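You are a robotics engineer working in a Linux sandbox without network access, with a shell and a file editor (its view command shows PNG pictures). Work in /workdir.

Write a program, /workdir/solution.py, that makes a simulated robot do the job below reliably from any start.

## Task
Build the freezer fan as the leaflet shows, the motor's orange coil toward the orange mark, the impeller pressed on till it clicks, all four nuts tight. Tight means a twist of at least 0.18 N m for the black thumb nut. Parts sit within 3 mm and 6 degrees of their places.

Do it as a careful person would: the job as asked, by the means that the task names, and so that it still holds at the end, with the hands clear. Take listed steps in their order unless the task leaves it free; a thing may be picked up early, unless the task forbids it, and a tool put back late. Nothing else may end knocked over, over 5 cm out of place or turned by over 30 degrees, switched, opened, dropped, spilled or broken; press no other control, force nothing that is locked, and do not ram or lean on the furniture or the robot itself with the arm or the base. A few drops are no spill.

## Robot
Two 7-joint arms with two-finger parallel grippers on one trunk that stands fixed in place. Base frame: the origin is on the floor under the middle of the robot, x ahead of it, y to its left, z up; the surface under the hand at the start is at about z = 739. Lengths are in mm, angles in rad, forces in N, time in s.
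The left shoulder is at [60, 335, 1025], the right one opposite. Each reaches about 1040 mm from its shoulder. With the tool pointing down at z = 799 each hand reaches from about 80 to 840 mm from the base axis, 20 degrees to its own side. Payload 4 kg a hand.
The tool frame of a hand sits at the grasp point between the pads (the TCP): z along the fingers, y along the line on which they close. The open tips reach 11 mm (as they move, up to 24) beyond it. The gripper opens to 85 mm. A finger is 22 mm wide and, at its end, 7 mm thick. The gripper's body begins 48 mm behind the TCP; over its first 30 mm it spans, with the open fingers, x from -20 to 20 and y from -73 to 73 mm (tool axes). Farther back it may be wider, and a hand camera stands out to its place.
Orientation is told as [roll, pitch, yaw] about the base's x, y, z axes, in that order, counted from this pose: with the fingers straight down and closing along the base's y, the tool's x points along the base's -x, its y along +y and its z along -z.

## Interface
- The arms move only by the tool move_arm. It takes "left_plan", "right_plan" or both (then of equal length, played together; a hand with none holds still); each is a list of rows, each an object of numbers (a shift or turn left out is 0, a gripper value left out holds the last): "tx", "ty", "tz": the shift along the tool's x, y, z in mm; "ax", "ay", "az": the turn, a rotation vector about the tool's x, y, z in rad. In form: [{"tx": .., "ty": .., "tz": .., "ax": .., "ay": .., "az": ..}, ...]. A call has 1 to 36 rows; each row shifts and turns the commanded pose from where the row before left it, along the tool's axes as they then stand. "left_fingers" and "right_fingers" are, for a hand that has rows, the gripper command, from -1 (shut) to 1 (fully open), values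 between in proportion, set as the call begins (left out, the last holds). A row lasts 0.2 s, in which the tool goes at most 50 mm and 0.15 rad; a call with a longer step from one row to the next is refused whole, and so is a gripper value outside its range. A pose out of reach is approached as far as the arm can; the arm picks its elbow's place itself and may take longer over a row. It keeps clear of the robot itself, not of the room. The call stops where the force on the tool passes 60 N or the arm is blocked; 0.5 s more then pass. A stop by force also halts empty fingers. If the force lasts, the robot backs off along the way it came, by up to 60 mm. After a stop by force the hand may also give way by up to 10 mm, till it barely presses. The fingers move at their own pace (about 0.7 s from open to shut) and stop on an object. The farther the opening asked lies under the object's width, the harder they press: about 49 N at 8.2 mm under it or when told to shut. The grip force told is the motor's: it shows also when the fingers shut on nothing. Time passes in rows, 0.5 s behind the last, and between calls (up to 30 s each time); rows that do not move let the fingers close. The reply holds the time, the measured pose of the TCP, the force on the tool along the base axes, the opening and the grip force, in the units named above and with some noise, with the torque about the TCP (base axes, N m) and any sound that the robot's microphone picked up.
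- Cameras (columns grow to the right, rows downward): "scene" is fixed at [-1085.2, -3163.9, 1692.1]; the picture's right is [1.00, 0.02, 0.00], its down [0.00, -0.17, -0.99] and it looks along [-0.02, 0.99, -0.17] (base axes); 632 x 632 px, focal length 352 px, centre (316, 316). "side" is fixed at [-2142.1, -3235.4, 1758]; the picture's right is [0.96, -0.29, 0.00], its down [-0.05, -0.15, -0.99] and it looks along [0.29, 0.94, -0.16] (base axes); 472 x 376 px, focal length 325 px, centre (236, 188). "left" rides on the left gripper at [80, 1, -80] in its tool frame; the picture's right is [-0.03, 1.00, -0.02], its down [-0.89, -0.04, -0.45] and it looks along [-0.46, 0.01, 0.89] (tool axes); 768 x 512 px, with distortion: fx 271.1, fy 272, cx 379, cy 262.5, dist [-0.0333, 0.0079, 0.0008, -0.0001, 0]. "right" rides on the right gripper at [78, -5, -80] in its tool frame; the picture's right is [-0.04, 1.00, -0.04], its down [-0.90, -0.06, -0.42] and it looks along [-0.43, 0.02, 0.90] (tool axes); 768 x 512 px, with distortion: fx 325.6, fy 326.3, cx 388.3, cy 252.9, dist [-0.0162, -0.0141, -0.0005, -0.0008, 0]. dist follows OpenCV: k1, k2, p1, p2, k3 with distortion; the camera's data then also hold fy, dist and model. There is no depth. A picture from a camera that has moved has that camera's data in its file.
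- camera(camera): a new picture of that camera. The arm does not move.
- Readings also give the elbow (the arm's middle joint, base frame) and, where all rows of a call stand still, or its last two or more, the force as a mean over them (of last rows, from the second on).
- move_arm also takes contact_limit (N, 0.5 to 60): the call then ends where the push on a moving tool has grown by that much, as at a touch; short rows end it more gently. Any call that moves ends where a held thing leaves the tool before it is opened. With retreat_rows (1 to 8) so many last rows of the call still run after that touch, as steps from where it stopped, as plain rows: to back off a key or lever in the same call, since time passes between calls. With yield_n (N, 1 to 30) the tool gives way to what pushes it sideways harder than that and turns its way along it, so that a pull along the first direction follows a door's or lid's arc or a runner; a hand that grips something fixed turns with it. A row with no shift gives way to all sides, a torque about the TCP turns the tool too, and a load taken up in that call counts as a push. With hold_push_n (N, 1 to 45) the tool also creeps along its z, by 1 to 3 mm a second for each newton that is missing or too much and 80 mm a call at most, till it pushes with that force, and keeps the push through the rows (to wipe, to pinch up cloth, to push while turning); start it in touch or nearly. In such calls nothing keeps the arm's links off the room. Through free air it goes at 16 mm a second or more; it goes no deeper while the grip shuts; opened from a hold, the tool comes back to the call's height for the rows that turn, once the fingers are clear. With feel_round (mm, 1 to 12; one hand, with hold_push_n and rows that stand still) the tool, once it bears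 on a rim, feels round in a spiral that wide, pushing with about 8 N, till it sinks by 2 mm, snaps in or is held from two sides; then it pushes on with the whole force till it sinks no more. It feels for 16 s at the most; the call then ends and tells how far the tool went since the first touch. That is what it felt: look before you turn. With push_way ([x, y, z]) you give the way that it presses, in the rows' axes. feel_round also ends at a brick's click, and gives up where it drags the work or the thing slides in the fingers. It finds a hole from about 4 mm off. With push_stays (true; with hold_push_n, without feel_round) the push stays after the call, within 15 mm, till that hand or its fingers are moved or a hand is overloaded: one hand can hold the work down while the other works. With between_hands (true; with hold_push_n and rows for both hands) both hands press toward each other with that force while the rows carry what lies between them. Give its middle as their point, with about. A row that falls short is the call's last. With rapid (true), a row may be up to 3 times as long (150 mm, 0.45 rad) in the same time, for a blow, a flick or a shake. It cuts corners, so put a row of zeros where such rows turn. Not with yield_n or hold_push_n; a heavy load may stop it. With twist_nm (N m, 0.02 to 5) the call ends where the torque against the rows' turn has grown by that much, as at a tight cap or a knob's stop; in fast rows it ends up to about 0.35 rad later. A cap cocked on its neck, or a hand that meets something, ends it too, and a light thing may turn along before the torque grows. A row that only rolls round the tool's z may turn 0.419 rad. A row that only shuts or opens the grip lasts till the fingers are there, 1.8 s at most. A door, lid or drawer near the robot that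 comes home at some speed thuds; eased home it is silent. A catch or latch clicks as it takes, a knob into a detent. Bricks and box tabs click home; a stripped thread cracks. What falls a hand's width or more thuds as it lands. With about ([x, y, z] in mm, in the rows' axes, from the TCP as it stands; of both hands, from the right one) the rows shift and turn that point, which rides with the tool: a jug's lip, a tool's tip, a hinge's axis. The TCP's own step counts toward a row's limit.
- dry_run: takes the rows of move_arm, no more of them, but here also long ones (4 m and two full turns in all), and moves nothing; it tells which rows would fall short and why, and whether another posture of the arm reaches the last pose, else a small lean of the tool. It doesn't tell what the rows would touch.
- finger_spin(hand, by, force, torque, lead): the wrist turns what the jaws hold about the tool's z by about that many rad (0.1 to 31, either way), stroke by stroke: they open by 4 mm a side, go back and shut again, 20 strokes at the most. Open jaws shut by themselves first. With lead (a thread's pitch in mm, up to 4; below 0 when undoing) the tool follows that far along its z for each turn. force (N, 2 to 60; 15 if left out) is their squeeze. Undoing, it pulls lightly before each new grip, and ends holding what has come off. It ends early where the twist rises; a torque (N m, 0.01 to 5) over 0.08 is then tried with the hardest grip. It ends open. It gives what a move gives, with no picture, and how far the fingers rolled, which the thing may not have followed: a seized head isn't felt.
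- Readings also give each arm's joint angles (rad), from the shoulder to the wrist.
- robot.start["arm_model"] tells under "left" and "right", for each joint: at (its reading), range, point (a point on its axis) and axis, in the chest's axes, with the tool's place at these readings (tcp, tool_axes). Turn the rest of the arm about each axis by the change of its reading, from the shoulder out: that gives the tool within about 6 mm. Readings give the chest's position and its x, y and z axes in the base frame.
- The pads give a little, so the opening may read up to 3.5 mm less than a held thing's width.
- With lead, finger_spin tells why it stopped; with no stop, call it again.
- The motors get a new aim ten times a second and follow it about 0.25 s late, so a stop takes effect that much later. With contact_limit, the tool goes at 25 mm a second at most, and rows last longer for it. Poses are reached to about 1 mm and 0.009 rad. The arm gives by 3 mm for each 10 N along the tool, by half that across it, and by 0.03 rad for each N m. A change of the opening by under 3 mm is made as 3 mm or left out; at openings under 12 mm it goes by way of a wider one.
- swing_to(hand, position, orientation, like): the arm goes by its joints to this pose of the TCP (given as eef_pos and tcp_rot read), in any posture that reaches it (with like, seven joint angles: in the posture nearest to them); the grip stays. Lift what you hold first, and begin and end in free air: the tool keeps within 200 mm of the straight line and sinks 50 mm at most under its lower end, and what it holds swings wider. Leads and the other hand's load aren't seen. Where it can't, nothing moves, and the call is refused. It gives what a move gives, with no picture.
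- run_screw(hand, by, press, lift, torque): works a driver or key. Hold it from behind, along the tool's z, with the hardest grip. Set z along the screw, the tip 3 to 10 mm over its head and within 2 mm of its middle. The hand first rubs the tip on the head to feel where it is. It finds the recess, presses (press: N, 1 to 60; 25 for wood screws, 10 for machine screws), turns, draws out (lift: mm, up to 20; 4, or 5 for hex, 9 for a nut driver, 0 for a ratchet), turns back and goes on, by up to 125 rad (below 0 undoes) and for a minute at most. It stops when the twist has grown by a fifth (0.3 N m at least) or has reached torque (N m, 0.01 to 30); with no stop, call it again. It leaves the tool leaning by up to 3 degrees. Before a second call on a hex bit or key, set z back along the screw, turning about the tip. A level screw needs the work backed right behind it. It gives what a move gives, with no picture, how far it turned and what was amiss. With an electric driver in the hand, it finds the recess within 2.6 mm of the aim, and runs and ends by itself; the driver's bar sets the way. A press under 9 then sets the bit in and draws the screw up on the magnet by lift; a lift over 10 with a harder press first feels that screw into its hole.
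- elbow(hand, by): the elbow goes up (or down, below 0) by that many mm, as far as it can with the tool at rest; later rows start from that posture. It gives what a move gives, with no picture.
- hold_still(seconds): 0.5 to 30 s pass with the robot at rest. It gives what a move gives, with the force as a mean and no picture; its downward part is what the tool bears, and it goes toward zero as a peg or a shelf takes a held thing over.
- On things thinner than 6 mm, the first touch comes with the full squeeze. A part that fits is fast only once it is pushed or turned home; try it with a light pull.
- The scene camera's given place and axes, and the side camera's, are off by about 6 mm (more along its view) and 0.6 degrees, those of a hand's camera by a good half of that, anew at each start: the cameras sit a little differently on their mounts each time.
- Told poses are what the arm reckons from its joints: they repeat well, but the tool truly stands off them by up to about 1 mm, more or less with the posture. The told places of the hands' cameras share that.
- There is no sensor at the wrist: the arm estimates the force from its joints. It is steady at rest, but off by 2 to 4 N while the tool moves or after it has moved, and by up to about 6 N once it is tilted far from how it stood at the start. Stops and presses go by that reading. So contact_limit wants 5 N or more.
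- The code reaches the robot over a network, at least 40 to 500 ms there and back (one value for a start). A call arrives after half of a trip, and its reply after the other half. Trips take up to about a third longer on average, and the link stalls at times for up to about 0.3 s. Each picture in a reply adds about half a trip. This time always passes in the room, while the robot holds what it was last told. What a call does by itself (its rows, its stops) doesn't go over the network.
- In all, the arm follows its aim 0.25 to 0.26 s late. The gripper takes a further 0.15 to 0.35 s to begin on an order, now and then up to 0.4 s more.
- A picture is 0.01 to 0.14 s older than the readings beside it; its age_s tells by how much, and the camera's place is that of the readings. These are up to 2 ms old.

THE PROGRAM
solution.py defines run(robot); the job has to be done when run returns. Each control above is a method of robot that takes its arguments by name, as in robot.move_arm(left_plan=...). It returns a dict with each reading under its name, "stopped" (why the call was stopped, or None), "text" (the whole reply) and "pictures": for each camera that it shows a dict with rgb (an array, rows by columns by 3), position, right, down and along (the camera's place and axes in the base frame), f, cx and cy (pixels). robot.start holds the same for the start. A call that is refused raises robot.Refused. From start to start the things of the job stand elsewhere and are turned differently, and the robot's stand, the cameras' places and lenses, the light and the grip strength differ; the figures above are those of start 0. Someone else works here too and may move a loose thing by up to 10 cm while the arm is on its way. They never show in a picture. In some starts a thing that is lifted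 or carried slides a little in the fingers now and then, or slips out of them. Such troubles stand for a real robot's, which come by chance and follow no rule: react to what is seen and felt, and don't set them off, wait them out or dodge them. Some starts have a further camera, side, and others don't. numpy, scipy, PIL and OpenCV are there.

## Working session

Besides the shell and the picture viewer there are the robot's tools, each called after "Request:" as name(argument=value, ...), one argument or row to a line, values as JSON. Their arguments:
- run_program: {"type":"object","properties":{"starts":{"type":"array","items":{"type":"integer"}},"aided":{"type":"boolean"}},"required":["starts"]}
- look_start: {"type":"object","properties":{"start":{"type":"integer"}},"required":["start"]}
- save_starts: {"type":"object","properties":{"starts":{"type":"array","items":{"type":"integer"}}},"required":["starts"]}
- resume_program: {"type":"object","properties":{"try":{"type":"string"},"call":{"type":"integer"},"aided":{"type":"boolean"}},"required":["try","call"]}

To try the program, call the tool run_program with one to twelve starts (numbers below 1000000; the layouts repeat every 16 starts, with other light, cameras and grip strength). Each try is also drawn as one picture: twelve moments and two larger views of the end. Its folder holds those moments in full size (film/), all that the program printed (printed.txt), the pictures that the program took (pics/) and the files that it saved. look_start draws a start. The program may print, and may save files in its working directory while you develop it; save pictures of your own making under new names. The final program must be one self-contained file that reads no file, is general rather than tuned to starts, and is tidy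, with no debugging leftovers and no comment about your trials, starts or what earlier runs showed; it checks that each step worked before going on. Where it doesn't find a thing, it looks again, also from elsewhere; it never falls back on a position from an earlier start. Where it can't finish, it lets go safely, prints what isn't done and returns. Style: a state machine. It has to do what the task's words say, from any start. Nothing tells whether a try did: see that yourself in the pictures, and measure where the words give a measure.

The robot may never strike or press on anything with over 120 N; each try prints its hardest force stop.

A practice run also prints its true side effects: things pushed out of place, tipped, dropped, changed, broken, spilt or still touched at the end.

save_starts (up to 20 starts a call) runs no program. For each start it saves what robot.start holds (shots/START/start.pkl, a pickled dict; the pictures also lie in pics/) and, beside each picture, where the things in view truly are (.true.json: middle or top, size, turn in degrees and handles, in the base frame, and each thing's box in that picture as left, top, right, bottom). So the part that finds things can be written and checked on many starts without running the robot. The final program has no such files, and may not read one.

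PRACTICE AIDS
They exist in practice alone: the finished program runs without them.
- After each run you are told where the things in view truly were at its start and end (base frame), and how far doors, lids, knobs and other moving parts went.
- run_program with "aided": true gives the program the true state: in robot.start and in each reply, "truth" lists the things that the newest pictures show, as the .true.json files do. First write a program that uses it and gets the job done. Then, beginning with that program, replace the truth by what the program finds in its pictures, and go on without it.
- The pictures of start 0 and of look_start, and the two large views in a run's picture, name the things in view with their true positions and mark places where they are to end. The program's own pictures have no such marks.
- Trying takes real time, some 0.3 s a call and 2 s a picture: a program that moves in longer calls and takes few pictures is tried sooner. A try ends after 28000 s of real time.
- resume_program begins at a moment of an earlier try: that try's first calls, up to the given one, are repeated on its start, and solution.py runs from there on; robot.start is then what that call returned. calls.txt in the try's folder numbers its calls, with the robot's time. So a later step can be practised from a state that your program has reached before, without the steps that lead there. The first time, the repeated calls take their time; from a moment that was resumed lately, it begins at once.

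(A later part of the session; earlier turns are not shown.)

```bash
cd /workdir && cat src/l_worker.py src/m_job.py
```

```text
# ------------------------------------------------------------------------------------------ skills

# For the left arm, mirrored for the right: the hand's x, y and roll for the first looks, and the spots seen next.
HIGH_LOOKS = ((420, 300, 0.9), (600, 335, 0), (620, 130, -1.2), (560, 40, 1.5), (420, 100, 2.2), (400, 280, 2.3))
LOW_LOOKS = ((430, 450), (600, 450), (770, 450), (770, 270), (600, 270), (430, 270), (430, 90), (600, 90), (770, 90))
PITCH = 1.0
TWIST_ASKED, TWIST_AIMED = 0.18, 0.6


class Worker:
    """The skills that the job's states are made of."""

    def __init__(self, robot):
        self.link = Link(robot)
        self.arms = [Arm(self.link, name) for name in ("left", "right")]
        self.chance = np.random.default_rng(0)
        self.scene = None
        self.carry = None  # how a part is being moved
        self.setbacks = 0  # since the last step that worked

    def jitter(self, size):
        return self.chance.uniform(-size, size, 3) * (1, 1, 0)

    def whims(self, model):
        """Further costs of the holds: the arm at work is preferred, and setbacks lead to other choices."""
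        unrest, count = 0.25 * np.clip(self.setbacks - 1, 0, 4), len(holds_of(model).costs)
        return {arm: 0.4 * arm.parked + unrest * (self.chance.random(count) + 2 * self.chance.random())
                for arm in self.arms}

    def park(self, arm, terrain=None):
        if not arm.parked:
            travel(arm, arm.home, terrain or self.scene.overhead())
            if norm(arm.read("elbow") - arm.home_elbow) > 40:
                arm.swing_to(arm.home, arm.home_joints)

    def use(self, arm, terrain=None):
        """Gets the other arm out of this one's way."""
        self.park(self.arms[arm is self.arms[0]], terrain)

    def views_of(self, point, distance, count, arm=None, terrain=None):
        """Pictures of a point from several sides."""
        arm = arm or min(self.arms, key=lambda each: norm(each.shoulder - point) + 100 * each.parked)
        views, terrain = [], terrain or self.scene.overhead()
        self.use(arm, terrain)
        while len(views) < count and (pose := outlook(arm, point, distance, terrain, views)) is not None:
            travel(arm, pose, terrain, opening=WIDE_OPEN)
            views.append(arm.look())
        return views

    def overview(self):
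        """Pictures from high over the bench, where nothing can be in the way."""
        views = []
        for arm in self.arms:
            for x, y, roll in HIGH_LOOKS:
                arm.move(arm.stance((x, arm.side * y, 1060) + self.jitter(10), PI + arm.side * roll))
                views.append(arm.look())
            arm.move(arm.home)
        return views

    def sweep(self, level, terrain):
        """Nearer pictures of the whole bench, from other places each time."""
        return [view for arm in self.arms for x, y in LOW_LOOKS
                for view in self.views_of((x, arm.side * y, level + 15) + self.jitter(30), 300, 1, arm, terrain)]

    def by_camera(self, views):
        return [[view for view in views if view.mount is arm.mount] for arm in self.arms]

    def map_bench(self, views):
        """Calibrates the cameras and maps the bench; the cupboard stands short of it, and left of its boards."""
        points = np.vstack([calibrate(own) for own in self.by_camera(views)])
        bench = Bench(views, points, np.median(points[points[:, 2] < 775, 2]) - BOARD)
        for arm in self.arms:
            arm.room = bench.front + 20, (MAP.points(0)[bench.boards][:, 1] + 80).max(initial=LEAST_ROOM)
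        return bench

    def measure_plate(self, plate, views, terrain):
        """The plate's pose and size from close views of both hands, which also finish the cameras' calibration."""
        close = [view for arm in self.arms[::-1] for view in self.views_of(plate.middle + 25 * Z, 250, 5, arm, terrain)]
        for own in self.by_camera(views + close):
            calibrate(own)
        features.cache_clear()
        plate = marked_side(fit_with_scale(plate, close), close)
        for own in self.by_camera(close):
            own[0].mount.rise = fit(plate, own, LOOSE).pose[2, 3] - plate.pose[2, 3]
        return plate

    def find_fan(self, point):
        """Looks at a point of the fan, and from farther off if the fan has been moved; gives the pictures."""
        views = self.views_of(point, 200, 2 + bool(self.setbacks))
        if not self.scene.track(views):
            views = self.views_of(self.scene.plate.middle + 50 * Z, 280, 4)
            if not self.scene.trace(views):
                raise Setback("the fan was not found")
        return views

    def see_fan(self, arm):
        """How the fan has moved since it was last seen, as this hand's camera shows it."""
        before = self.scene.plate.pose
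        if not self.scene.track([arm.look()]):
            raise Setback("the fan is not where it was")
        return self.scene.plate.pose @ inverse(before)

    def hover(self, arm, tool, opening):
        """Brings the hand over a pose, just clear of all that stands there."""
        self.use(arm)
        lift = self.scene.terrain().depth(tool[None], hand_cloud(round(opening)), 12)[0]
        travel(arm, raised(tool, max(lift, 0) + 12), self.scene.overhead(), opening=opening)

    def descend(self, arm, tool):
        """Comes down by touch from over a pose."""
        arm.move(at_height(tool, arm.aim[2, 3]), step=5)
        if arm.feel(tool) > 1.5:
            raise Setback("the hand met something on its way down")

    def unbend(self, arm):
        """Frees an arm that has run into a joint's end."""
        arm.play(arm.route(arm.aim, eased(arm, raised(arm.aim, 40), 80), 20.0))
        if arm.strained > 2:
            arm.swing_to(arm.home, arm.home_joints)

    def line_up(self):
        """Measures the load and the fan in one picture, and tells whether the fan was seen."""
        scene, carry = self.scene, self.carry
        if not carry.arm.grips(carry.width):
            raise Setback(f"the {carry.load.model.name} left the fingers")
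        view, before = carry.arm.look(), scene.plate.pose
        seen = scene.track([view], [carry.held])
        carry.target = scene.plate.pose @ inverse(before) @ carry.target
        carry.load = in_hand(carry.load, view, scene.others())
        if carry.way_left > 30 and support(carry.held, [view], scene.others()) < 0.28 * 0.85 ** self.setbacks:
            raise Setback(f"the {carry.load.model.name} is not seen between the pads")
        return seen

    def lower(self, step, aside, force):
        """Lowers the load by touch, shifted so far aside; once it is on its guide, it is pressed with that force."""
        carry, arm = self.carry, self.carry.arm
        entry, shift = step.entry * carry.load.model.scale, pose_of(turn(Z * yaw_of(arm.aim)) @ (*aside, 0))
        if carry.way_left > entry:
            arm.move(shift @ carry.tool_at(carry.target, entry + 4), step=8)
        first_halt = entry - 12 if carry.way_left > entry > 30 else -1 - step.play
        arm.feel(shift @ carry.tool_at(carry.target, first_halt), gently=20)
        if 10 < carry.way_left < entry - 8:
            self.line_up()
            arm.feel(shift @ carry.tool_at(carry.target, -1 - step.play))
        if force and step.play < carry.way_left < entry - 5:
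            arm.press(force)
        if abs(carry.way_left) > step.play:
            self.line_up()

    def put_on(self, step, aside):
        """Lowers the load, pressing harder where it sticks, and tells whether it went on or landed on a rim."""
        for force in (0, 0, 14, 22):
            self.lower(step, aside, force)
            if self.carry.way_left < step.play or "snap" in self.link.sounds:
                break
            if self.carry.way_left > step.entry * self.carry.load.model.scale - 5 or step in NUTS:
                return False
        return True

    def lift_off(self):
        """Lifts a load that touches the fan off it, bit by bit; if the fan comes along, both are set down again."""
        carry, arm, fan = self.carry, self.carry.arm, Part(self.scene.fan, self.scene.plate.pose)
        while gap_between(carry.held, fan) < 3:
            arm.move(raised(arm.aim, 20), step=4)
            views = [arm.look()]
            stayed, came = (refit(fan.moved(pose_of(Z * by)), views, [carry.held], RESTING)[1] for by in (0, 20))
            if stayed < max(came, 0.25):
                arm.feel(raised(arm.aim, -20))
                arm.fingers(carry.width + SLACK)
                raise Setback(f"the {carry.load.model.name} is caught on the fan")

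    def release(self):
        """Opens the fingers, and gives the part as it stands."""
        part = self.carry.held
        self.carry.arm.fingers(self.carry.width + SLACK)
        self.carry = None
        return part

    def lay_down(self, pose):
        """Sets the load down by touch and lets it go."""
        carry, arm = self.carry, self.carry.arm
        self.lift_off()
        travel(arm, eased(arm, carry.tool_at(pose, 25)), self.scene.overhead(), carry.load)
        carry.load = in_hand(carry.load, arm.look(), [])
        arm.move(eased(arm, carry.tool_at(pose, 15)), step=8)
        arm.feel(raised(arm.aim, -21), limit=5.5)
        return self.release()

    @property
    def nut_width(self):
        return self.scene.models["nut"].pinches[0][2]

    @property
    def twist_due(self):
        """What a nut must be shown to bear; the reserve shrinks if the pads keep slipping."""
        return TWIST_ASKED + 0.02 + 0.07 * 0.7 ** self.setbacks

    def take_nuts(self, step, spinner, holder, hold):
        """One hand goes around this step's nut; the other steadies the fan by another, loosely, lest it undo it."""
        scene, width = self.scene, self.nut_width
        self.hover(holder, hold, width + SLACK)
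        self.descend(holder, self.see_fan(holder) @ hold)
        holder.fingers(width + 4)
        travel(spinner, raised(over_nut(spinner, scene.seat(step)), 25), scene.overhead(), opening=width + SLACK)
        self.see_fan(spinner)
        self.descend(spinner, over_nut(spinner, scene.on_stud(step)))

    def leave_nuts(self, step, spinner, holder):
        """Lets go of the fan, and gives the gap that is left under this step's nut."""
        for arm in (spinner, holder):
            arm.fingers(self.nut_width + SLACK)
        self.park(spinner)
        return self.scene.measure_nut(step, self.find_fan(self.scene.seat(step).middle))

    def spin(self, spinner, gap):
        """Spins a nut down its thread, and tells whether the twist rose by the time that the gap must be closed."""
        spinner.grip(self.nut_width)
        for _ in np.arange(0, gap + 4, 2 * PITCH):
            if "twist" in str(spinner.control("finger_spin", by=2 * TAU, lead=PITCH, torque=self.twist_due)["stopped"]):
                return True
        return False

    def twist_tight(self, spinner):
        """Twists a nut on bit by bit, till it bears the twist aimed at or the pads slip; gives what it bore."""
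        idle = np.mean([spinner.twist_on() for _ in range(4)])
        spinner.grip(self.nut_width)
        spinner.fingers(0)
        twists = []
        while len(twists) < 20 and sum(twists[-4:]) < 4 * TWIST_AIMED:
            twists.append(spinner.twist_on() - idle)
        return np.mean(twists[-8:])


# --------------------------------------------------------------------------------------------- job

ASIDES = ((0, 0), (0, 0), (-0.9, 0), (0.9, 0), (-0.4, 0.8), (-0.4, -0.8), (-1.8, 0), (0.5, 0.9), (0.5, -0.9), (1.8, 0),
          (-2.8, 0), (2.8, 0))
SKEWS = (0, 0.3, -0.3, 0.55, -0.55)
MOST_SLIDES, MOST_CHOICES = 8, 120
PATIENCE = 14  # setbacks in a row after which the job is given up


class Job(Worker):
    """The state machine: each state is a method that does one step, checks it, and gives the next state."""

    def __init__(self, robot):
        super().__init__(robot)
        self.part = None  # the part that is being dealt with, where it was last seen
        self.step = None
        self.slides = self.choices = 0
        self.clicked = False
        self.rounds = dict.fromkeys(NUTS[::2] + NUTS[1::2], 0)  # each nut is run down, tightened, and tried once more

    def run(self):
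        state = self.survey
        while state:
            try:
                state = state()
            except (Setback, ArithmeticError, LookupError, TypeError, ValueError, cv2.error) as setback:
                state = self.failed(f"{state.__name__}: {setback}")

    def done(self, news):
        print(news)
        self.part, self.setbacks = None, 0
        self.scene.mistaken.clear()
        return self.choose

    def failed(self, news):
        print(news)
        self.setbacks += 1
        return self.recover if self.setbacks < PATIENCE + 4 else self.report

    # Looking

    def survey(self):
        """Calibrates the cameras, maps the bench, and finds the plate and the parts."""
        for arm in self.arms:
            arm.unfold()
        views = self.overview()
        bench = self.map_bench(views)
        unknown = Terrain(np.full(MAP.shape, bench.level + STUD_TOP + 6), [bench.leaflet_cloud])
        views += self.sweep(bench.level, unknown)
        bench, model = self.map_bench(views), plate_model().sized(0.96)
        plates = sightings(model, model.faces, views, bench.floor, bench.top, [])
        if not plates:
            raise Setback("the base plate was not found")
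        plate = self.measure_plate(fit_with_scale(plates[0], views), views, unknown)
        bench.level = plate.pose[2, 3]
        self.scene = Scene(bench, plate)
        self.scene.take_stock(views, bench.top & ~footprint([plate]))
        heights = [part.foot - bench.level for part in self.scene.loose]
        bench.board = np.median([BOARD, *(height for height in heights if height > 5)])
        return self.done(f"base plate and {len(self.scene.loose)} parts found")

    def choose(self):
        """Decides what comes next."""
        scene = self.scene
        self.choices += 1
        if min(self.rounds.values()) == 3 or self.choices > MOST_CHOICES:
            return self.retire
        beyond = overreach(studs_of(scene.plate), self.arms, np.inf if self.slides or scene.fitted else CROSSING)
        if beyond > (8 if scene.fitted else 0) and self.slides < MOST_SLIDES:
            return self.slide
        if IMPELLER in scene.fitted and not self.clicked:
            return self.click
        if not scene.due:
            return self.tighten if all(self.rounds.values()) else self.run_down
        self.part = next((part for part in scene.loose if part.model.name == scene.due[0].kind), None)
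        return self.inspect if self.part else self.search

    def search(self):
        """Looks over the whole bench again; if the part that is due is not there, the fan is searched next."""
        scene, kind = self.scene, self.scene.due[0].kind
        scene.take_stock(self.sweep(scene.bench.level, scene.overhead()), scene.bench.top)
        if not any(part.model.name == kind for part in scene.loose):
            scene.mistaken.clear()
            self.part = scene.seat(scene.due[self.setbacks % len(scene.due)]._replace(height=STUD_TOP + 5))
            raise Setback(f"no {kind} was found")
        return self.choose

    def search_near(self):
        """Looks around the place where a part was last seen; it may also have slid home or caught on something."""
        scene, lost = self.scene, self.part
        spot, self.part = np.array([*lost.middle[:2], scene.bench.level + 20]), None
        views = self.views_of(spot, 290, 5)
        if norm(spot - scene.plate.middle) < 120:
            for self.step in scene.due:
                if scene.seated(self.step, views):
                    return self.check
        if scene.missing(lost.model.name) and (part := caught(lost, views, scene.others(), scene.bench.level)):
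            scene.loose.insert(0, part)
        scene.take_stock(views, scene.bench.top & (norm(MAP.points(spot[2]) - spot) < 190))
        return self.choose

    def inspect(self):
        """Measures the chosen part from close by."""
        scene, part = self.scene, self.part
        views = self.views_of(part.middle, 155 + part.model.radius / 2, 3)
        found = views and scene.identify(part, views)
        scene.loose.remove(part)
        if not found:
            scene.mistaken.append(part)
            raise Setback(f"the {part.model.name} is not where it was seen")
        for step in scene.due:
            if step.kind == found.model.name and scene.sits(step, found):
                scene.record(step, found)
                return self.done(f"{step.kind} fitted")
        scene.loose.append(found)
        self.part = found
        return self.plan

    # Moving a part

    def plan(self):
        """Works out the grip, askew if need be; if a neighbour leaves no room for any, that one is moved first."""
        scene, part = self.scene, self.part
        crowd = [other for other in scene.loose if other is not part and gap_between(part, other) < 35]
        for skew in SKEWS[:1] if crowd and self.setbacks < 4 else SKEWS:
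            if carry := plan_carry(scene, part, skew, self.whims(part.model)):
                self.carry = replace(carry, skew=skew)
                return self.pick
        if not crowd or self.setbacks >= PATIENCE:
            raise Setback(f"there is no way to grip the {part.model.name}")
        self.setbacks += 1
        self.part = min(crowd, key=lambda other: gap_between(part, other) + self.chance.uniform(0, 25))
        return self.inspect

    def pick(self):
        """Goes over the part, sees that it is still there, and grips it."""
        carry, arm = self.carry, self.carry.arm
        part, others = self.part, self.scene.others(self.part)
        self.hover(arm, carry.tool_at(carry.origin), min(carry.width + SLACK + 50 * abs(carry.skew), WIDE_OPEN))
        views = [arm.look()]
        seen = fit(part, views, SLID, others)
        if support(seen, views, others) < SEEN * 0.85 ** (1 + self.setbacks) or norm(seen.middle - part.middle) > 4:
            raise Setback(f"the {part.model.name} is not under the hand")
        carry.origin = seen.pose @ inverse(part.pose) @ carry.origin
        self.descend(arm, carry.tool_at(carry.origin))
        arm.grip(carry.width)
        carry.load = carry.load.moved(pose_of((seen.middle - carry.held.middle) @ arm.pose[:3, :3] * (1, 0, 1)))
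        self.scene.loose.remove(self.part)
        return self.bring if carry.to_seat else self.set_down

    def set_down(self):
        """Lays the part on a free spot."""
        self.scene.loose.insert(0, self.lay_down(self.carry.target))
        self.part = None
        return self.choose

    def bring(self):
        """Carries the part over its seat and lines it up by sight, from afar and from close by."""
        scene, carry, arm = self.scene, self.carry, self.carry.arm
        self.step = min(scene.due, key=lambda step: norm(scene.seat(step).pose[:2, 3] - carry.target[:2, 3]))
        entry = self.step.entry * carry.load.model.scale
        self.lift_off()
        travel(arm, carry.tool_at(carry.target, entry + 30), scene.overhead(), carry.load)
        if self.line_up():
            arm.move(carry.tool_at(carry.target, entry + 10), step=8)
            if self.line_up():
                return self.insert
        raise Setback("the fan is not where it was")

    def insert(self):
        """Lowers the part till it is home, and lets it go; where it lands on a rim, it is tried a little aside."""
        carry, step, self.link.sounds = self.carry, self.step, ""
        for aside in ASIDES:
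            if self.put_on(step, aside):
                self.part = self.release()
                return self.check
            carry.arm.move(raised(carry.arm.aim, step.entry * carry.load.model.scale + 8 - carry.way_left), step=5)
            self.line_up()
        raise Setback(f"the {step.kind} does not go on")

    def check(self):
        """Sees whether the part sits in its place."""
        scene, step = self.scene, self.step
        part = scene.seated(step, self.find_fan(scene.seat(step).middle))
        if not part:
            self.part = self.part or scene.seat(step)
            scene.loose.insert(0, self.part)
            raise Setback(f"the {step.kind} does not sit in its place")
        scene.record(step, part)
        return self.done(f"{step.kind} fitted")

    # Working on the fan

    def slide(self):
        """Pulls the fan nearer: by the plate's ribs, by a stud or by the guard's hub."""
        scene = self.scene
        self.slides += 1
        carry = plan_slide(scene, nearer_place(scene, self.arms, 10 + 8 * self.slides), self.whims)
        if not carry:
            raise Setback("the fan cannot be pulled nearer")
        arm = carry.arm
        self.hover(arm, carry.tool_at(carry.origin), carry.width + SLACK)
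        self.descend(arm, self.see_fan(arm) @ carry.tool_at(carry.origin))
        arm.grip(carry.width)
        start = arm.pose
        arm.feel(at_height(carry.tool_at(carry.target), arm.aim[2, 3]), limit=20)
        scene.plate = scene.plate.moved(arm.pose @ inverse(start))
        arm.fingers(carry.width + SLACK)
        self.find_fan(scene.plate.middle + 50 * Z)
        if overreach(studs_of(scene.plate), self.arms) > 0:
            raise Setback("the fan is still too far off")
        return self.done("fan pulled within reach")

    def click(self):
        """Presses on the impeller's hub with the shut fingers, ever harder, till it clicks."""
        scene = self.scene
        if "snap" not in self.link.sounds:
            impeller = scene.placed(IMPELLER)
            arm, tool = plan_poke(apply(impeller.pose, Z * impeller.model.cloud[:, 2].max()), self.arms)
            self.hover(arm, tool, 0)
            tool = self.see_fan(arm) @ tool
            arm.move(raised(tool, 8), step=8)
            if arm.feel(raised(tool, -3)) > 6:
                raise Setback("something is in the way over the impeller")
            for force in (20, 32, 45):
                if "snap" not in self.link.sounds:
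                    arm.press(force)
            arm.move(raised(tool, 20), step=10)
        if "snap" not in self.link.sounds:
            raise Setback("the impeller did not click")
        self.clicked = True
        if impeller := scene.seated(IMPELLER, self.find_fan(scene.seat(IMPELLER).middle)):
            scene.record(IMPELLER, impeller)
        return self.done("impeller clicked")

    def next_nut(self):
        left = [step for step, rounds in self.rounds.items() if rounds == min(self.rounds.values())]
        return left[self.setbacks % len(left)]

    def make_room(self):
        """Has the fan moved, as the two hands cannot both get at it."""
        if self.slides >= MOST_SLIDES:
            raise Setback("the hands have no room at a nut")
        return self.slide

    def run_down(self):
        """Spins a nut down onto the guard."""
        step = self.next_nut()
        if not (hands := plan_tightening(self.scene, step, self.arms)):
            return self.make_room
        self.take_nuts(step, *hands)
        stopped = self.spin(hands[0], self.scene.gap_under(step))
        gap = self.leave_nuts(step, *hands[:2])
        if gap > 2.5 or not stopped:
            raise Setback(f"a nut is still loose, {gap:.1f} mm over the guard")
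        self.rounds[step] = 1
        print("nut run down")
        return self.choose

    def tighten(self):
        """Twists a nut tight."""
        step = self.next_nut()
        if not (hands := plan_tightening(self.scene, step, self.arms)):
            return self.make_room
        self.take_nuts(step, *hands)
        twist = self.twist_tight(hands[0])
        if twist < self.twist_due and self.spin(hands[0], 0):
            twist = self.twist_due
        self.leave_nuts(step, *hands[:2])
        if twist < self.twist_due:
            self.rounds[step] = 0
            raise Setback(f"a nut has borne only {twist:.2f} N m")
        self.rounds[step] += 1
        return self.done(f"nut tightened with about {twist:.2f} N m")

    # Starting over, and ending

    def recover(self):
        """Puts back what is held, frees the hands, and finds out what has changed."""
        for arm in self.arms:
            if arm.strained and self.scene and (self.carry or arm.read("grasp_force") < 2):
                self.unbend(arm)
        if self.carry and self.part not in self.scene.loose:
            self.part = self.carry.held
            if self.carry.arm.grips(self.carry.width):
                self.part = self.lay_down(self.carry.origin)
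                self.scene.loose.append(self.part)
        self.carry = None
        for arm in self.arms:
            if arm.read("grasp_force") > 2:
                arm.fingers(arm.opening + SLACK)
        if not self.scene:
            return self.survey if self.setbacks < 4 else self.report
        if not any(arm.parked for arm in self.arms):
            self.park(min(self.arms, key=lambda arm: lean_of(arm.pose)))
        if self.setbacks > PATIENCE:
            return self.retire
        self.find_fan(self.scene.plate.middle + 50 * Z)
        if self.part and self.part not in self.scene.loose:
            return self.search_near
        return self.search if self.scene.due and self.setbacks % 3 == 0 else self.choose

    def retire(self):
        """Takes the hands clear."""
        for arm in self.arms:
            self.park(arm)
        return self.report

    def report(self):
        """Says what is not done."""
        left = [f"{step.kind} not fitted" for step in STEPS if not self.scene or step not in self.scene.fitted]
        left += ["impeller not clicked"] * (not self.clicked) + ["nut not tight" for n in self.rounds.values() if n < 2]
        summary = ", ".join(f"{count} x {what}" for what, count in Counter(left).items())
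        print(f"Not done: {summary}" if left else "The fan is built.")


def run(robot):
    Job(robot).run()
```

View /workdir/runs/025_start320/film.png

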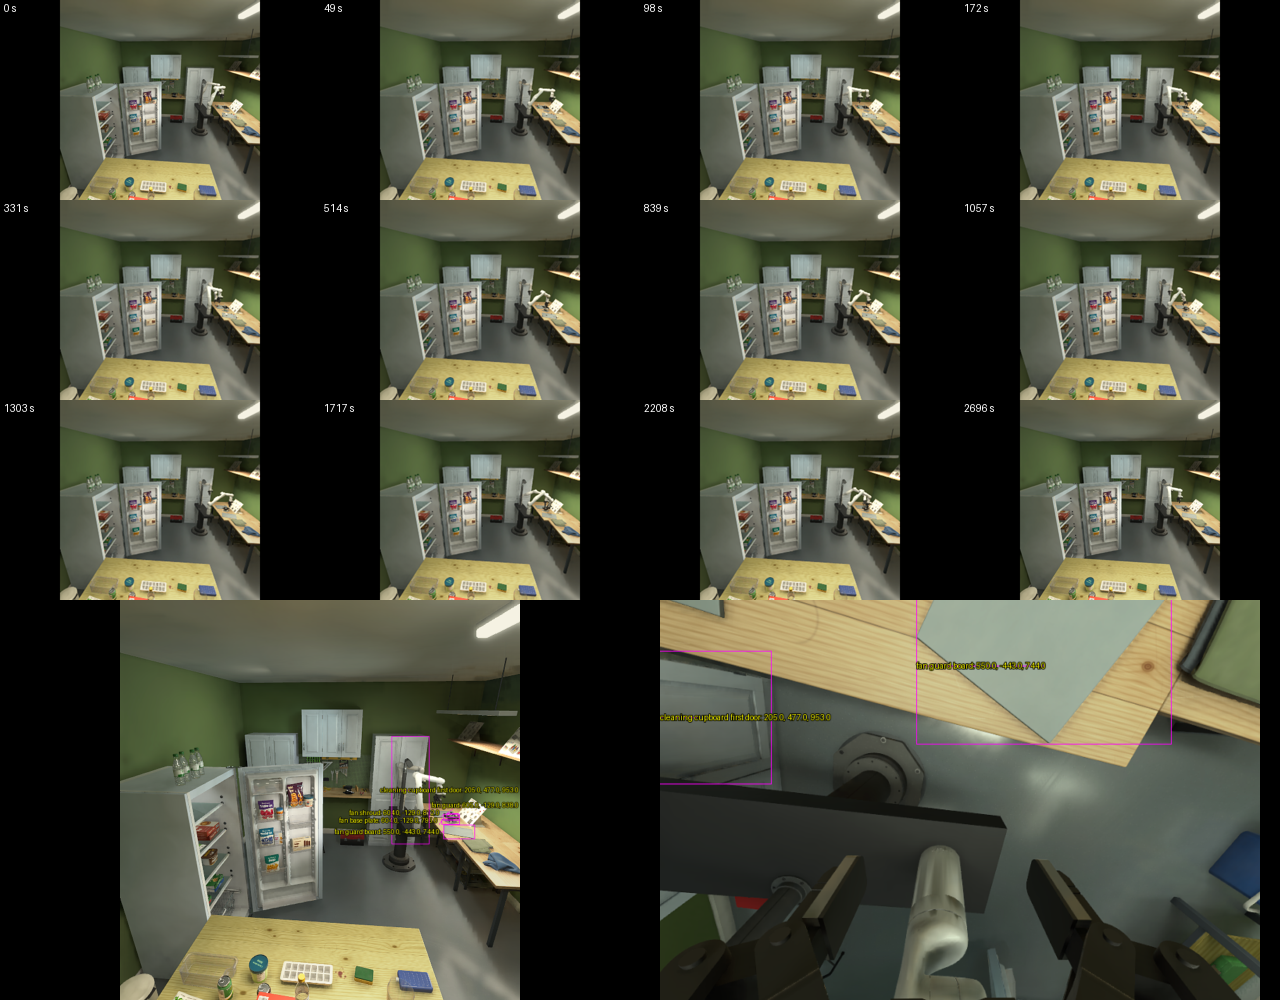

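```bash
cd /workdir && sed -n 1,40p solution.py && cat src/f_arm.py
```

```text
"""Builds the freezer fan in the leaflet's order.

The hand cameras are calibrated on the bench's grain and on the gripper's pads, the parts are found by fitting their
edges in several pictures, and a state machine (class Job) then fetches, fits and checks one part after another.
Lengths are in mm, angles in rad; a pose is a 4 x 4 matrix in the base frame.
"""
import itertools
from collections import Counter, namedtuple
from dataclasses import dataclass, field, replace
from functools import cache, cached_property, lru_cache

import cv2
import numpy as np
from scipy import ndimage
from scipy.optimize import least_squares
from scipy.sparse.csgraph import dijkstra
from scipy.spatial.transform import Rotation

# ---------------------------------------------------------------------------------------- geometry

PI, TAU = np.pi, 2 * np.pi
X, Y, Z = np.eye(3)
DOWN = np.diag([-1.0, 1.0, -1.0])


def norm(v):
    return np.linalg.norm(v, axis=-1)


def dot(a, b):
    return (a * b).sum(-1)


def unit(v):
    return v / np.maximum(norm(v), 1e-9)[..., None]


def wrap(angle):
    return (angle + PI) % TAU - PI

# -------------------------------------------------------------------------------------------- arms

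UPPER_ARM, FOREARM, WRIST_TO_TCP = 420.8, 314.4, 309.5
LONGEST_STRETCH = 726.0
ELBOW_UP = (0, 0, 0, 1.8, 0, 1.3, 1.57)
WIDE_OPEN = 85.0
SQUEEZE, SLACK = 9.0, 10.0  # the opening lies so far under a part's width to grip it, and over it to pass it

LEAST_ROOM = 440.0  # so far to the left of the robot's middle there is room in any case

Posture = namedtuple("Posture", "stretch bend sideways twist elbow")


def wrist_of(poses):
    return poses[..., :3, 3] - WRIST_TO_TCP * poses[..., :3, 2]


class Setback(Exception):
    """A step did not work; the job looks again and tries anew."""


class Link:
    """The robot's controls, with the newest readings and all sounds kept."""

    def __init__(self, robot):
        self.robot = robot
        self.readings = dict(robot.start)
        self.sounds = ""

    def call(self, control, **arguments):
        try:
            reply = getattr(self.robot, control)(**arguments)
        except self.robot.Refused as refusal:
            raise Setback(f"{control} was refused: {refusal}") from refusal
        self.readings.update(reply)
        self.sounds += " ".join(row for row in reply["text"].splitlines() if row.startswith("heard"))
        return reply


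def camera_pose(picture):
    axes = np.array([picture["right"], picture["down"], picture["along"]]).T
    return pose_of(picture["position"], Rotation.from_matrix(axes).as_matrix())


class Linkage:
    """An arm's seven joints, as the robot describes them."""

    def __init__(self, model, chest):
        self.points, self.axes, self.angles = np.add(model["point"], chest), np.array(model["axis"]), model["at"]
        self.tool = pose_of(np.add(model["tcp"], chest), np.transpose(model["tool_axes"]))

    def at(self, angles):
        """A point on each joint's axis, the axes' directions and the tool's pose."""
        change, points, axes = pose_of(), [], []
        for point, axis, angle in zip(self.points, self.axes, angles - self.angles):
            points.append(apply(change, point))
            axes.append(change[:3, :3] @ axis)
            change = change @ pose_of(point, turn(axis * angle)) @ pose_of(-point)
        return np.array(points), np.array(axes), change @ self.tool

    def elbows(self, angles, poses):
        """Where the elbow will be at each pose, as the arm follows them with the least turn of its joints."""
        path = []
        for pose in np.repeat(poses, 2, 0):
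            points, axes, tool = self.at(angles)
            off = np.r_[pose[:3, 3] - tool[:3, 3], rotvec_of(pose @ inverse(tool))]
            angles = angles + off @ np.linalg.pinv(np.hstack([np.cross(axes, tool[:3, 3] - points), axes]))
            path.append(points[3])
        return np.array(path[1::2])


class Arm:
    """One arm, worked with its elbow up. Rows are relative, so the commanded pose is tracked in `aim`."""

    def __init__(self, link, name):
        self.link, self.name = link, name
        self.linkage = Linkage(link.readings["arm_model"][name], link.readings["chest position"])
        self.shoulder = self.linkage.points[1]
        self.side = np.sign(self.shoulder[1])
        self.aim = self.pose
        self.mount = Mount()
        self.camera = inverse(self.pose) @ camera_pose(link.readings["pictures"][name])
        self.home = self.stance(np.array([290, self.side * 315, 1060]), PI)
        self.home_joints = self.home_elbow = None
        self.strained = 0  # so many moves in a row have run into a joint's end
        self.room = (np.inf, LEAST_ROOM)  # the cupboard lies short of this x and beyond this y

    def read(self, what):
        return np.array(self.link.readings[f"{self.name}_{what}"], float)

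    @property
    def pose(self):
        return pose_of(self.read("eef_pos"), Rotation.from_euler("xyz", self.read("tcp_rot")).as_matrix() @ DOWN)

    @property
    def opening(self):
        return float(self.read("width"))

    @property
    def parked(self):
        return norm(self.aim[:3, 3] - self.home[:3, 3]) < 10

    def grips(self, width):
        return max(width - SQUEEZE + 0.5, 1.5) < self.opening < width + 3 and self.read("grasp_force") > 2

    def bearing(self, points):
        return np.arctan2(points[..., 1] - self.shoulder[1], points[..., 0] - self.shoulder[0])

    def stance(self, position, roll, lean=(0, 0, 0)):
        """A tool pose from its lean and its roll; at roll 0, the wrist's stop, the camera is on the shoulder's side."""
        leaning = turn(lean)
        wrist = position + leaning[:, 2] * WRIST_TO_TCP
        return pose_of(position, leaning @ turn(Z * (self.bearing(wrist) + roll)) @ DOWN)

    def roll_and_lean(self, pose):
        lean = swing(-Z, pose[:3, 2])
        roll = yaw_of(turn(lean).T @ pose[:3, :3] @ DOWN) - self.bearing(wrist_of(pose))
        about = PI + self.posture(pose).twist
        return about + wrap(roll - about), lean

    def posture(self, poses):
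        """How the arm stands at each pose; the elbow swivels a little against the wrist's twist and lean."""
        fingers, camera_side = poses[..., :3, 2], poses[..., :3, 0]
        out = wrist_of(poses) - self.shoulder
        stretch, leftward = norm(out), unit(np.cross(Z, out))
        along = (UPPER_ARM ** 2 - FOREARM ** 2 + stretch[..., None] ** 2) / (2 * stretch[..., None])
        arch, upward = np.sqrt(np.maximum(UPPER_ARM ** 2 - along ** 2, 0)), np.cross(unit(out), leftward)
        forearm = unit(out - along * unit(out) - arch * upward)
        sideways = np.arctan2(dot(fingers, leftward), dot(fingers, np.cross(leftward, forearm)))
        twist = np.arctan2(dot(np.cross(camera_side, forearm), fingers), dot(forearm, camera_side))
        swivel = (-0.15 * (self.side + twist) - 0.5 * dot(fingers, leftward))[..., None]
        elbow = self.shoulder + along * unit(out) + arch * (np.cos(swivel) * upward + np.sin(swivel) * leftward)
        return Posture(stretch, np.arccos(dot(forearm, fingers).clip(-1, 1)), sideways, twist, elbow)

    def trespass(self, poses):
        """By how much the wrist, the fingers or the camera are too far left, toward the cupboard."""
        front, side = self.room
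        hand = [point[..., 1] + size - np.maximum(point[..., 0] - size - front, 0)
                for point, size in ((poses[..., :3, 3], 70), ((poses @ self.camera)[..., :3, 3], 55))]
        return np.max([wrist_of(poses)[..., 1] + 90, *hand], 0) - side

    def reaches(self, poses, lift=0.0):
        """Whether each pose, also when lifted, keeps the joints off their stops and the arm in its room."""
        stretch, bend, sideways, twist, _ = self.posture(poses)
        wrist = wrist_of(poses)
        tests = [stretch > 300, stretch < LONGEST_STRETCH, bend > 0.3, bend < 1.92, np.abs(sideways) < 1.7,
                 np.abs(twist) < 2.75, wrist[..., 0] > 200, norm(wrist[..., :2] - self.home[:2, 3] * (1, -1)) > 220,
                 self.trespass(poses) < 0]
        return np.all(tests, 0) & (self.reaches(raised(poses, lift)) if lift else True)

    def route(self, start, goal, step):
        """Poses on the straight way, rolling the way round that does not pass the wrist's stop."""
        (roll, lean), (last_roll, last_lean) = self.roll_and_lean(start), self.roll_and_lean(goal)
        count = max(1, int(np.ceil(norm(goal[:3, 3] - start[:3, 3]) / step)))
        while True:
            poses = [self.stance(start[:3, 3] + share * (goal[:3, 3] - start[:3, 3]), roll + share * (last_roll - roll),
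                                 lean + share * (last_lean - lean)) for share in np.linspace(0, 1, count + 1)]
            if all(norm(rotvec_of(inverse(a) @ b)) < min(0.14, 0.03 * step) for a, b in itertools.pairwise(poses)):
                return poses[1:]
            count += 1 + count // 8

    def clear_rows(self, poses):
        """How many of the poses can be run through before the elbow strays toward the cupboard."""
        limit = max(self.room[1] - 75, self.read("elbow")[1] + 8)
        return np.argmax([*(self.linkage.elbows(self.read("joint angles"), poses)[:, 1] > limit), True])

    def next_batch(self, poses):
        """As many of the poses as one call can take; if the elbow is about to stray, it is raised first."""
        poses = poses[:36]
        if self.clear_rows(poses) == len(poses):
            return poses
        self.link.call("elbow", hand=self.name, by=300)
        return poses[:max(self.clear_rows(poses), 3)]

    def play(self, poses, opening=None, **options):
        """Runs through the poses, one row each, and gives the last reply; it ends at the first stop."""
        if opening is not None:
            options[f"{self.name}_fingers"] = float(np.clip(2 * opening / WIDE_OPEN - 1, -1, 1))
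        while poses:
            rows, batch = [], self.next_batch(poses)
            for before, after in itertools.pairwise([self.aim, *batch]):
                change = inverse(before) @ after
                numbers = np.round([*change[:3, 3], *rotvec_of(change)], 6).tolist()
                rows.append(dict(zip(("tx", "ty", "tz", "ax", "ay", "az"), numbers)))
            reply = self.link.call("move_arm", **{f"{self.name}_plan": rows}, **options)
            self.strained = self.strained + 1 if "out of reach" in reply["text"] else 0
            if reply["stopped"] or self.strained or "hold_push_n" in options:
                self.aim = self.pose
                break
            self.aim, poses = batch[-1], poses[len(batch):]
        return reply

    def move(self, *goals, step=40.0, opening=None):
        """Goes through free air by way of the goals."""
        poses = [self.aim]
        for goal in goals:
            poses += self.route(poses[-1], goal, step)
        reply = self.play([*poses[1:], goals[-1]], opening)
        if reply["stopped"] or self.strained:
            raise Setback(f"the {self.name} arm stopped on its way: {reply['stopped'] or 'out of reach'}")
        off = inverse(self.aim) @ self.pose
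        self.aim = self.aim @ pose_of(0.5 * off[:3, 3], turn(0.5 * rotvec_of(off)))

    def feel(self, goal, limit=7.0, gently=12.0):
        """Goes straight to the goal, its last stretch slowly, or till it touches; gives the way that is left."""
        way = goal[:3, 3] - self.aim[:3, 3]
        poses = self.route(self.aim, pose_of(-gently * unit(way)) @ goal, 5.0) if norm(way) > gently + 5 else []
        reply = self.play(poses + self.route([self.aim, *poses][-1], goal, 2.0), contact_limit=limit)
        if self.strained or "left the tool" in reply["text"]:
            raise Setback(f"the {self.name} arm stopped on its way: {reply['stopped'] or 'out of reach'}")
        return float((goal[:3, 3] - self.pose[:3, 3]) @ unit(way))

    def press(self, force):
        """Pushes straight down, however the hand leans."""
        self.play([self.aim] * 5, hold_push_n=force, push_way=(-self.aim[2, :3]).round(4).tolist())

    def fingers(self, opening):
        self.play([self.aim] * 5, opening)

    def grip(self, width):
        self.fingers(max(width - SQUEEZE, 0))
        if not self.grips(width):
            raise Setback(f"the fingers closed to {self.opening:.1f} mm on a width of {width:.1f} mm")

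    def control(self, name, **arguments):
        reply = self.link.call(name, hand=self.name, **arguments)
        self.aim = self.pose
        return reply

    def swing_to(self, pose, like):
        orientation = Rotation.from_matrix(pose[:3, :3] @ DOWN).as_euler("xyz")
        self.control("swing_to", position=pose[:3, 3].tolist(), orientation=orientation.tolist(),
                     like=list(map(float, like)))

    def unfold(self):
        """Swings from however the arm stands into the posture that all other moves keep, and parks."""
        camera_inward = turn(Z * self.side * PI / 2) @ DOWN
        self.swing_to(pose_of((350 - 50 * self.side, 335 * self.side, 1060), camera_inward), ELBOW_UP)
        self.move(self.home, opening=WIDE_OPEN)
        self.home_joints, self.home_elbow = self.read("joint angles"), self.read("elbow")

    def twist_on(self):
        """Rolls the hand a little in the tightening sense, and gives the twist (N m) that it then feels."""
        self.play([self.aim @ spun(angle) for angle in (0.04, 0.08)])
        return self.read("moment")[2]

    def look(self):
        picture = self.link.call("camera", camera=self.name)["pictures"][self.name]
        return View(picture, self.mount, camera_pose(picture), self.pose, self.opening)
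```

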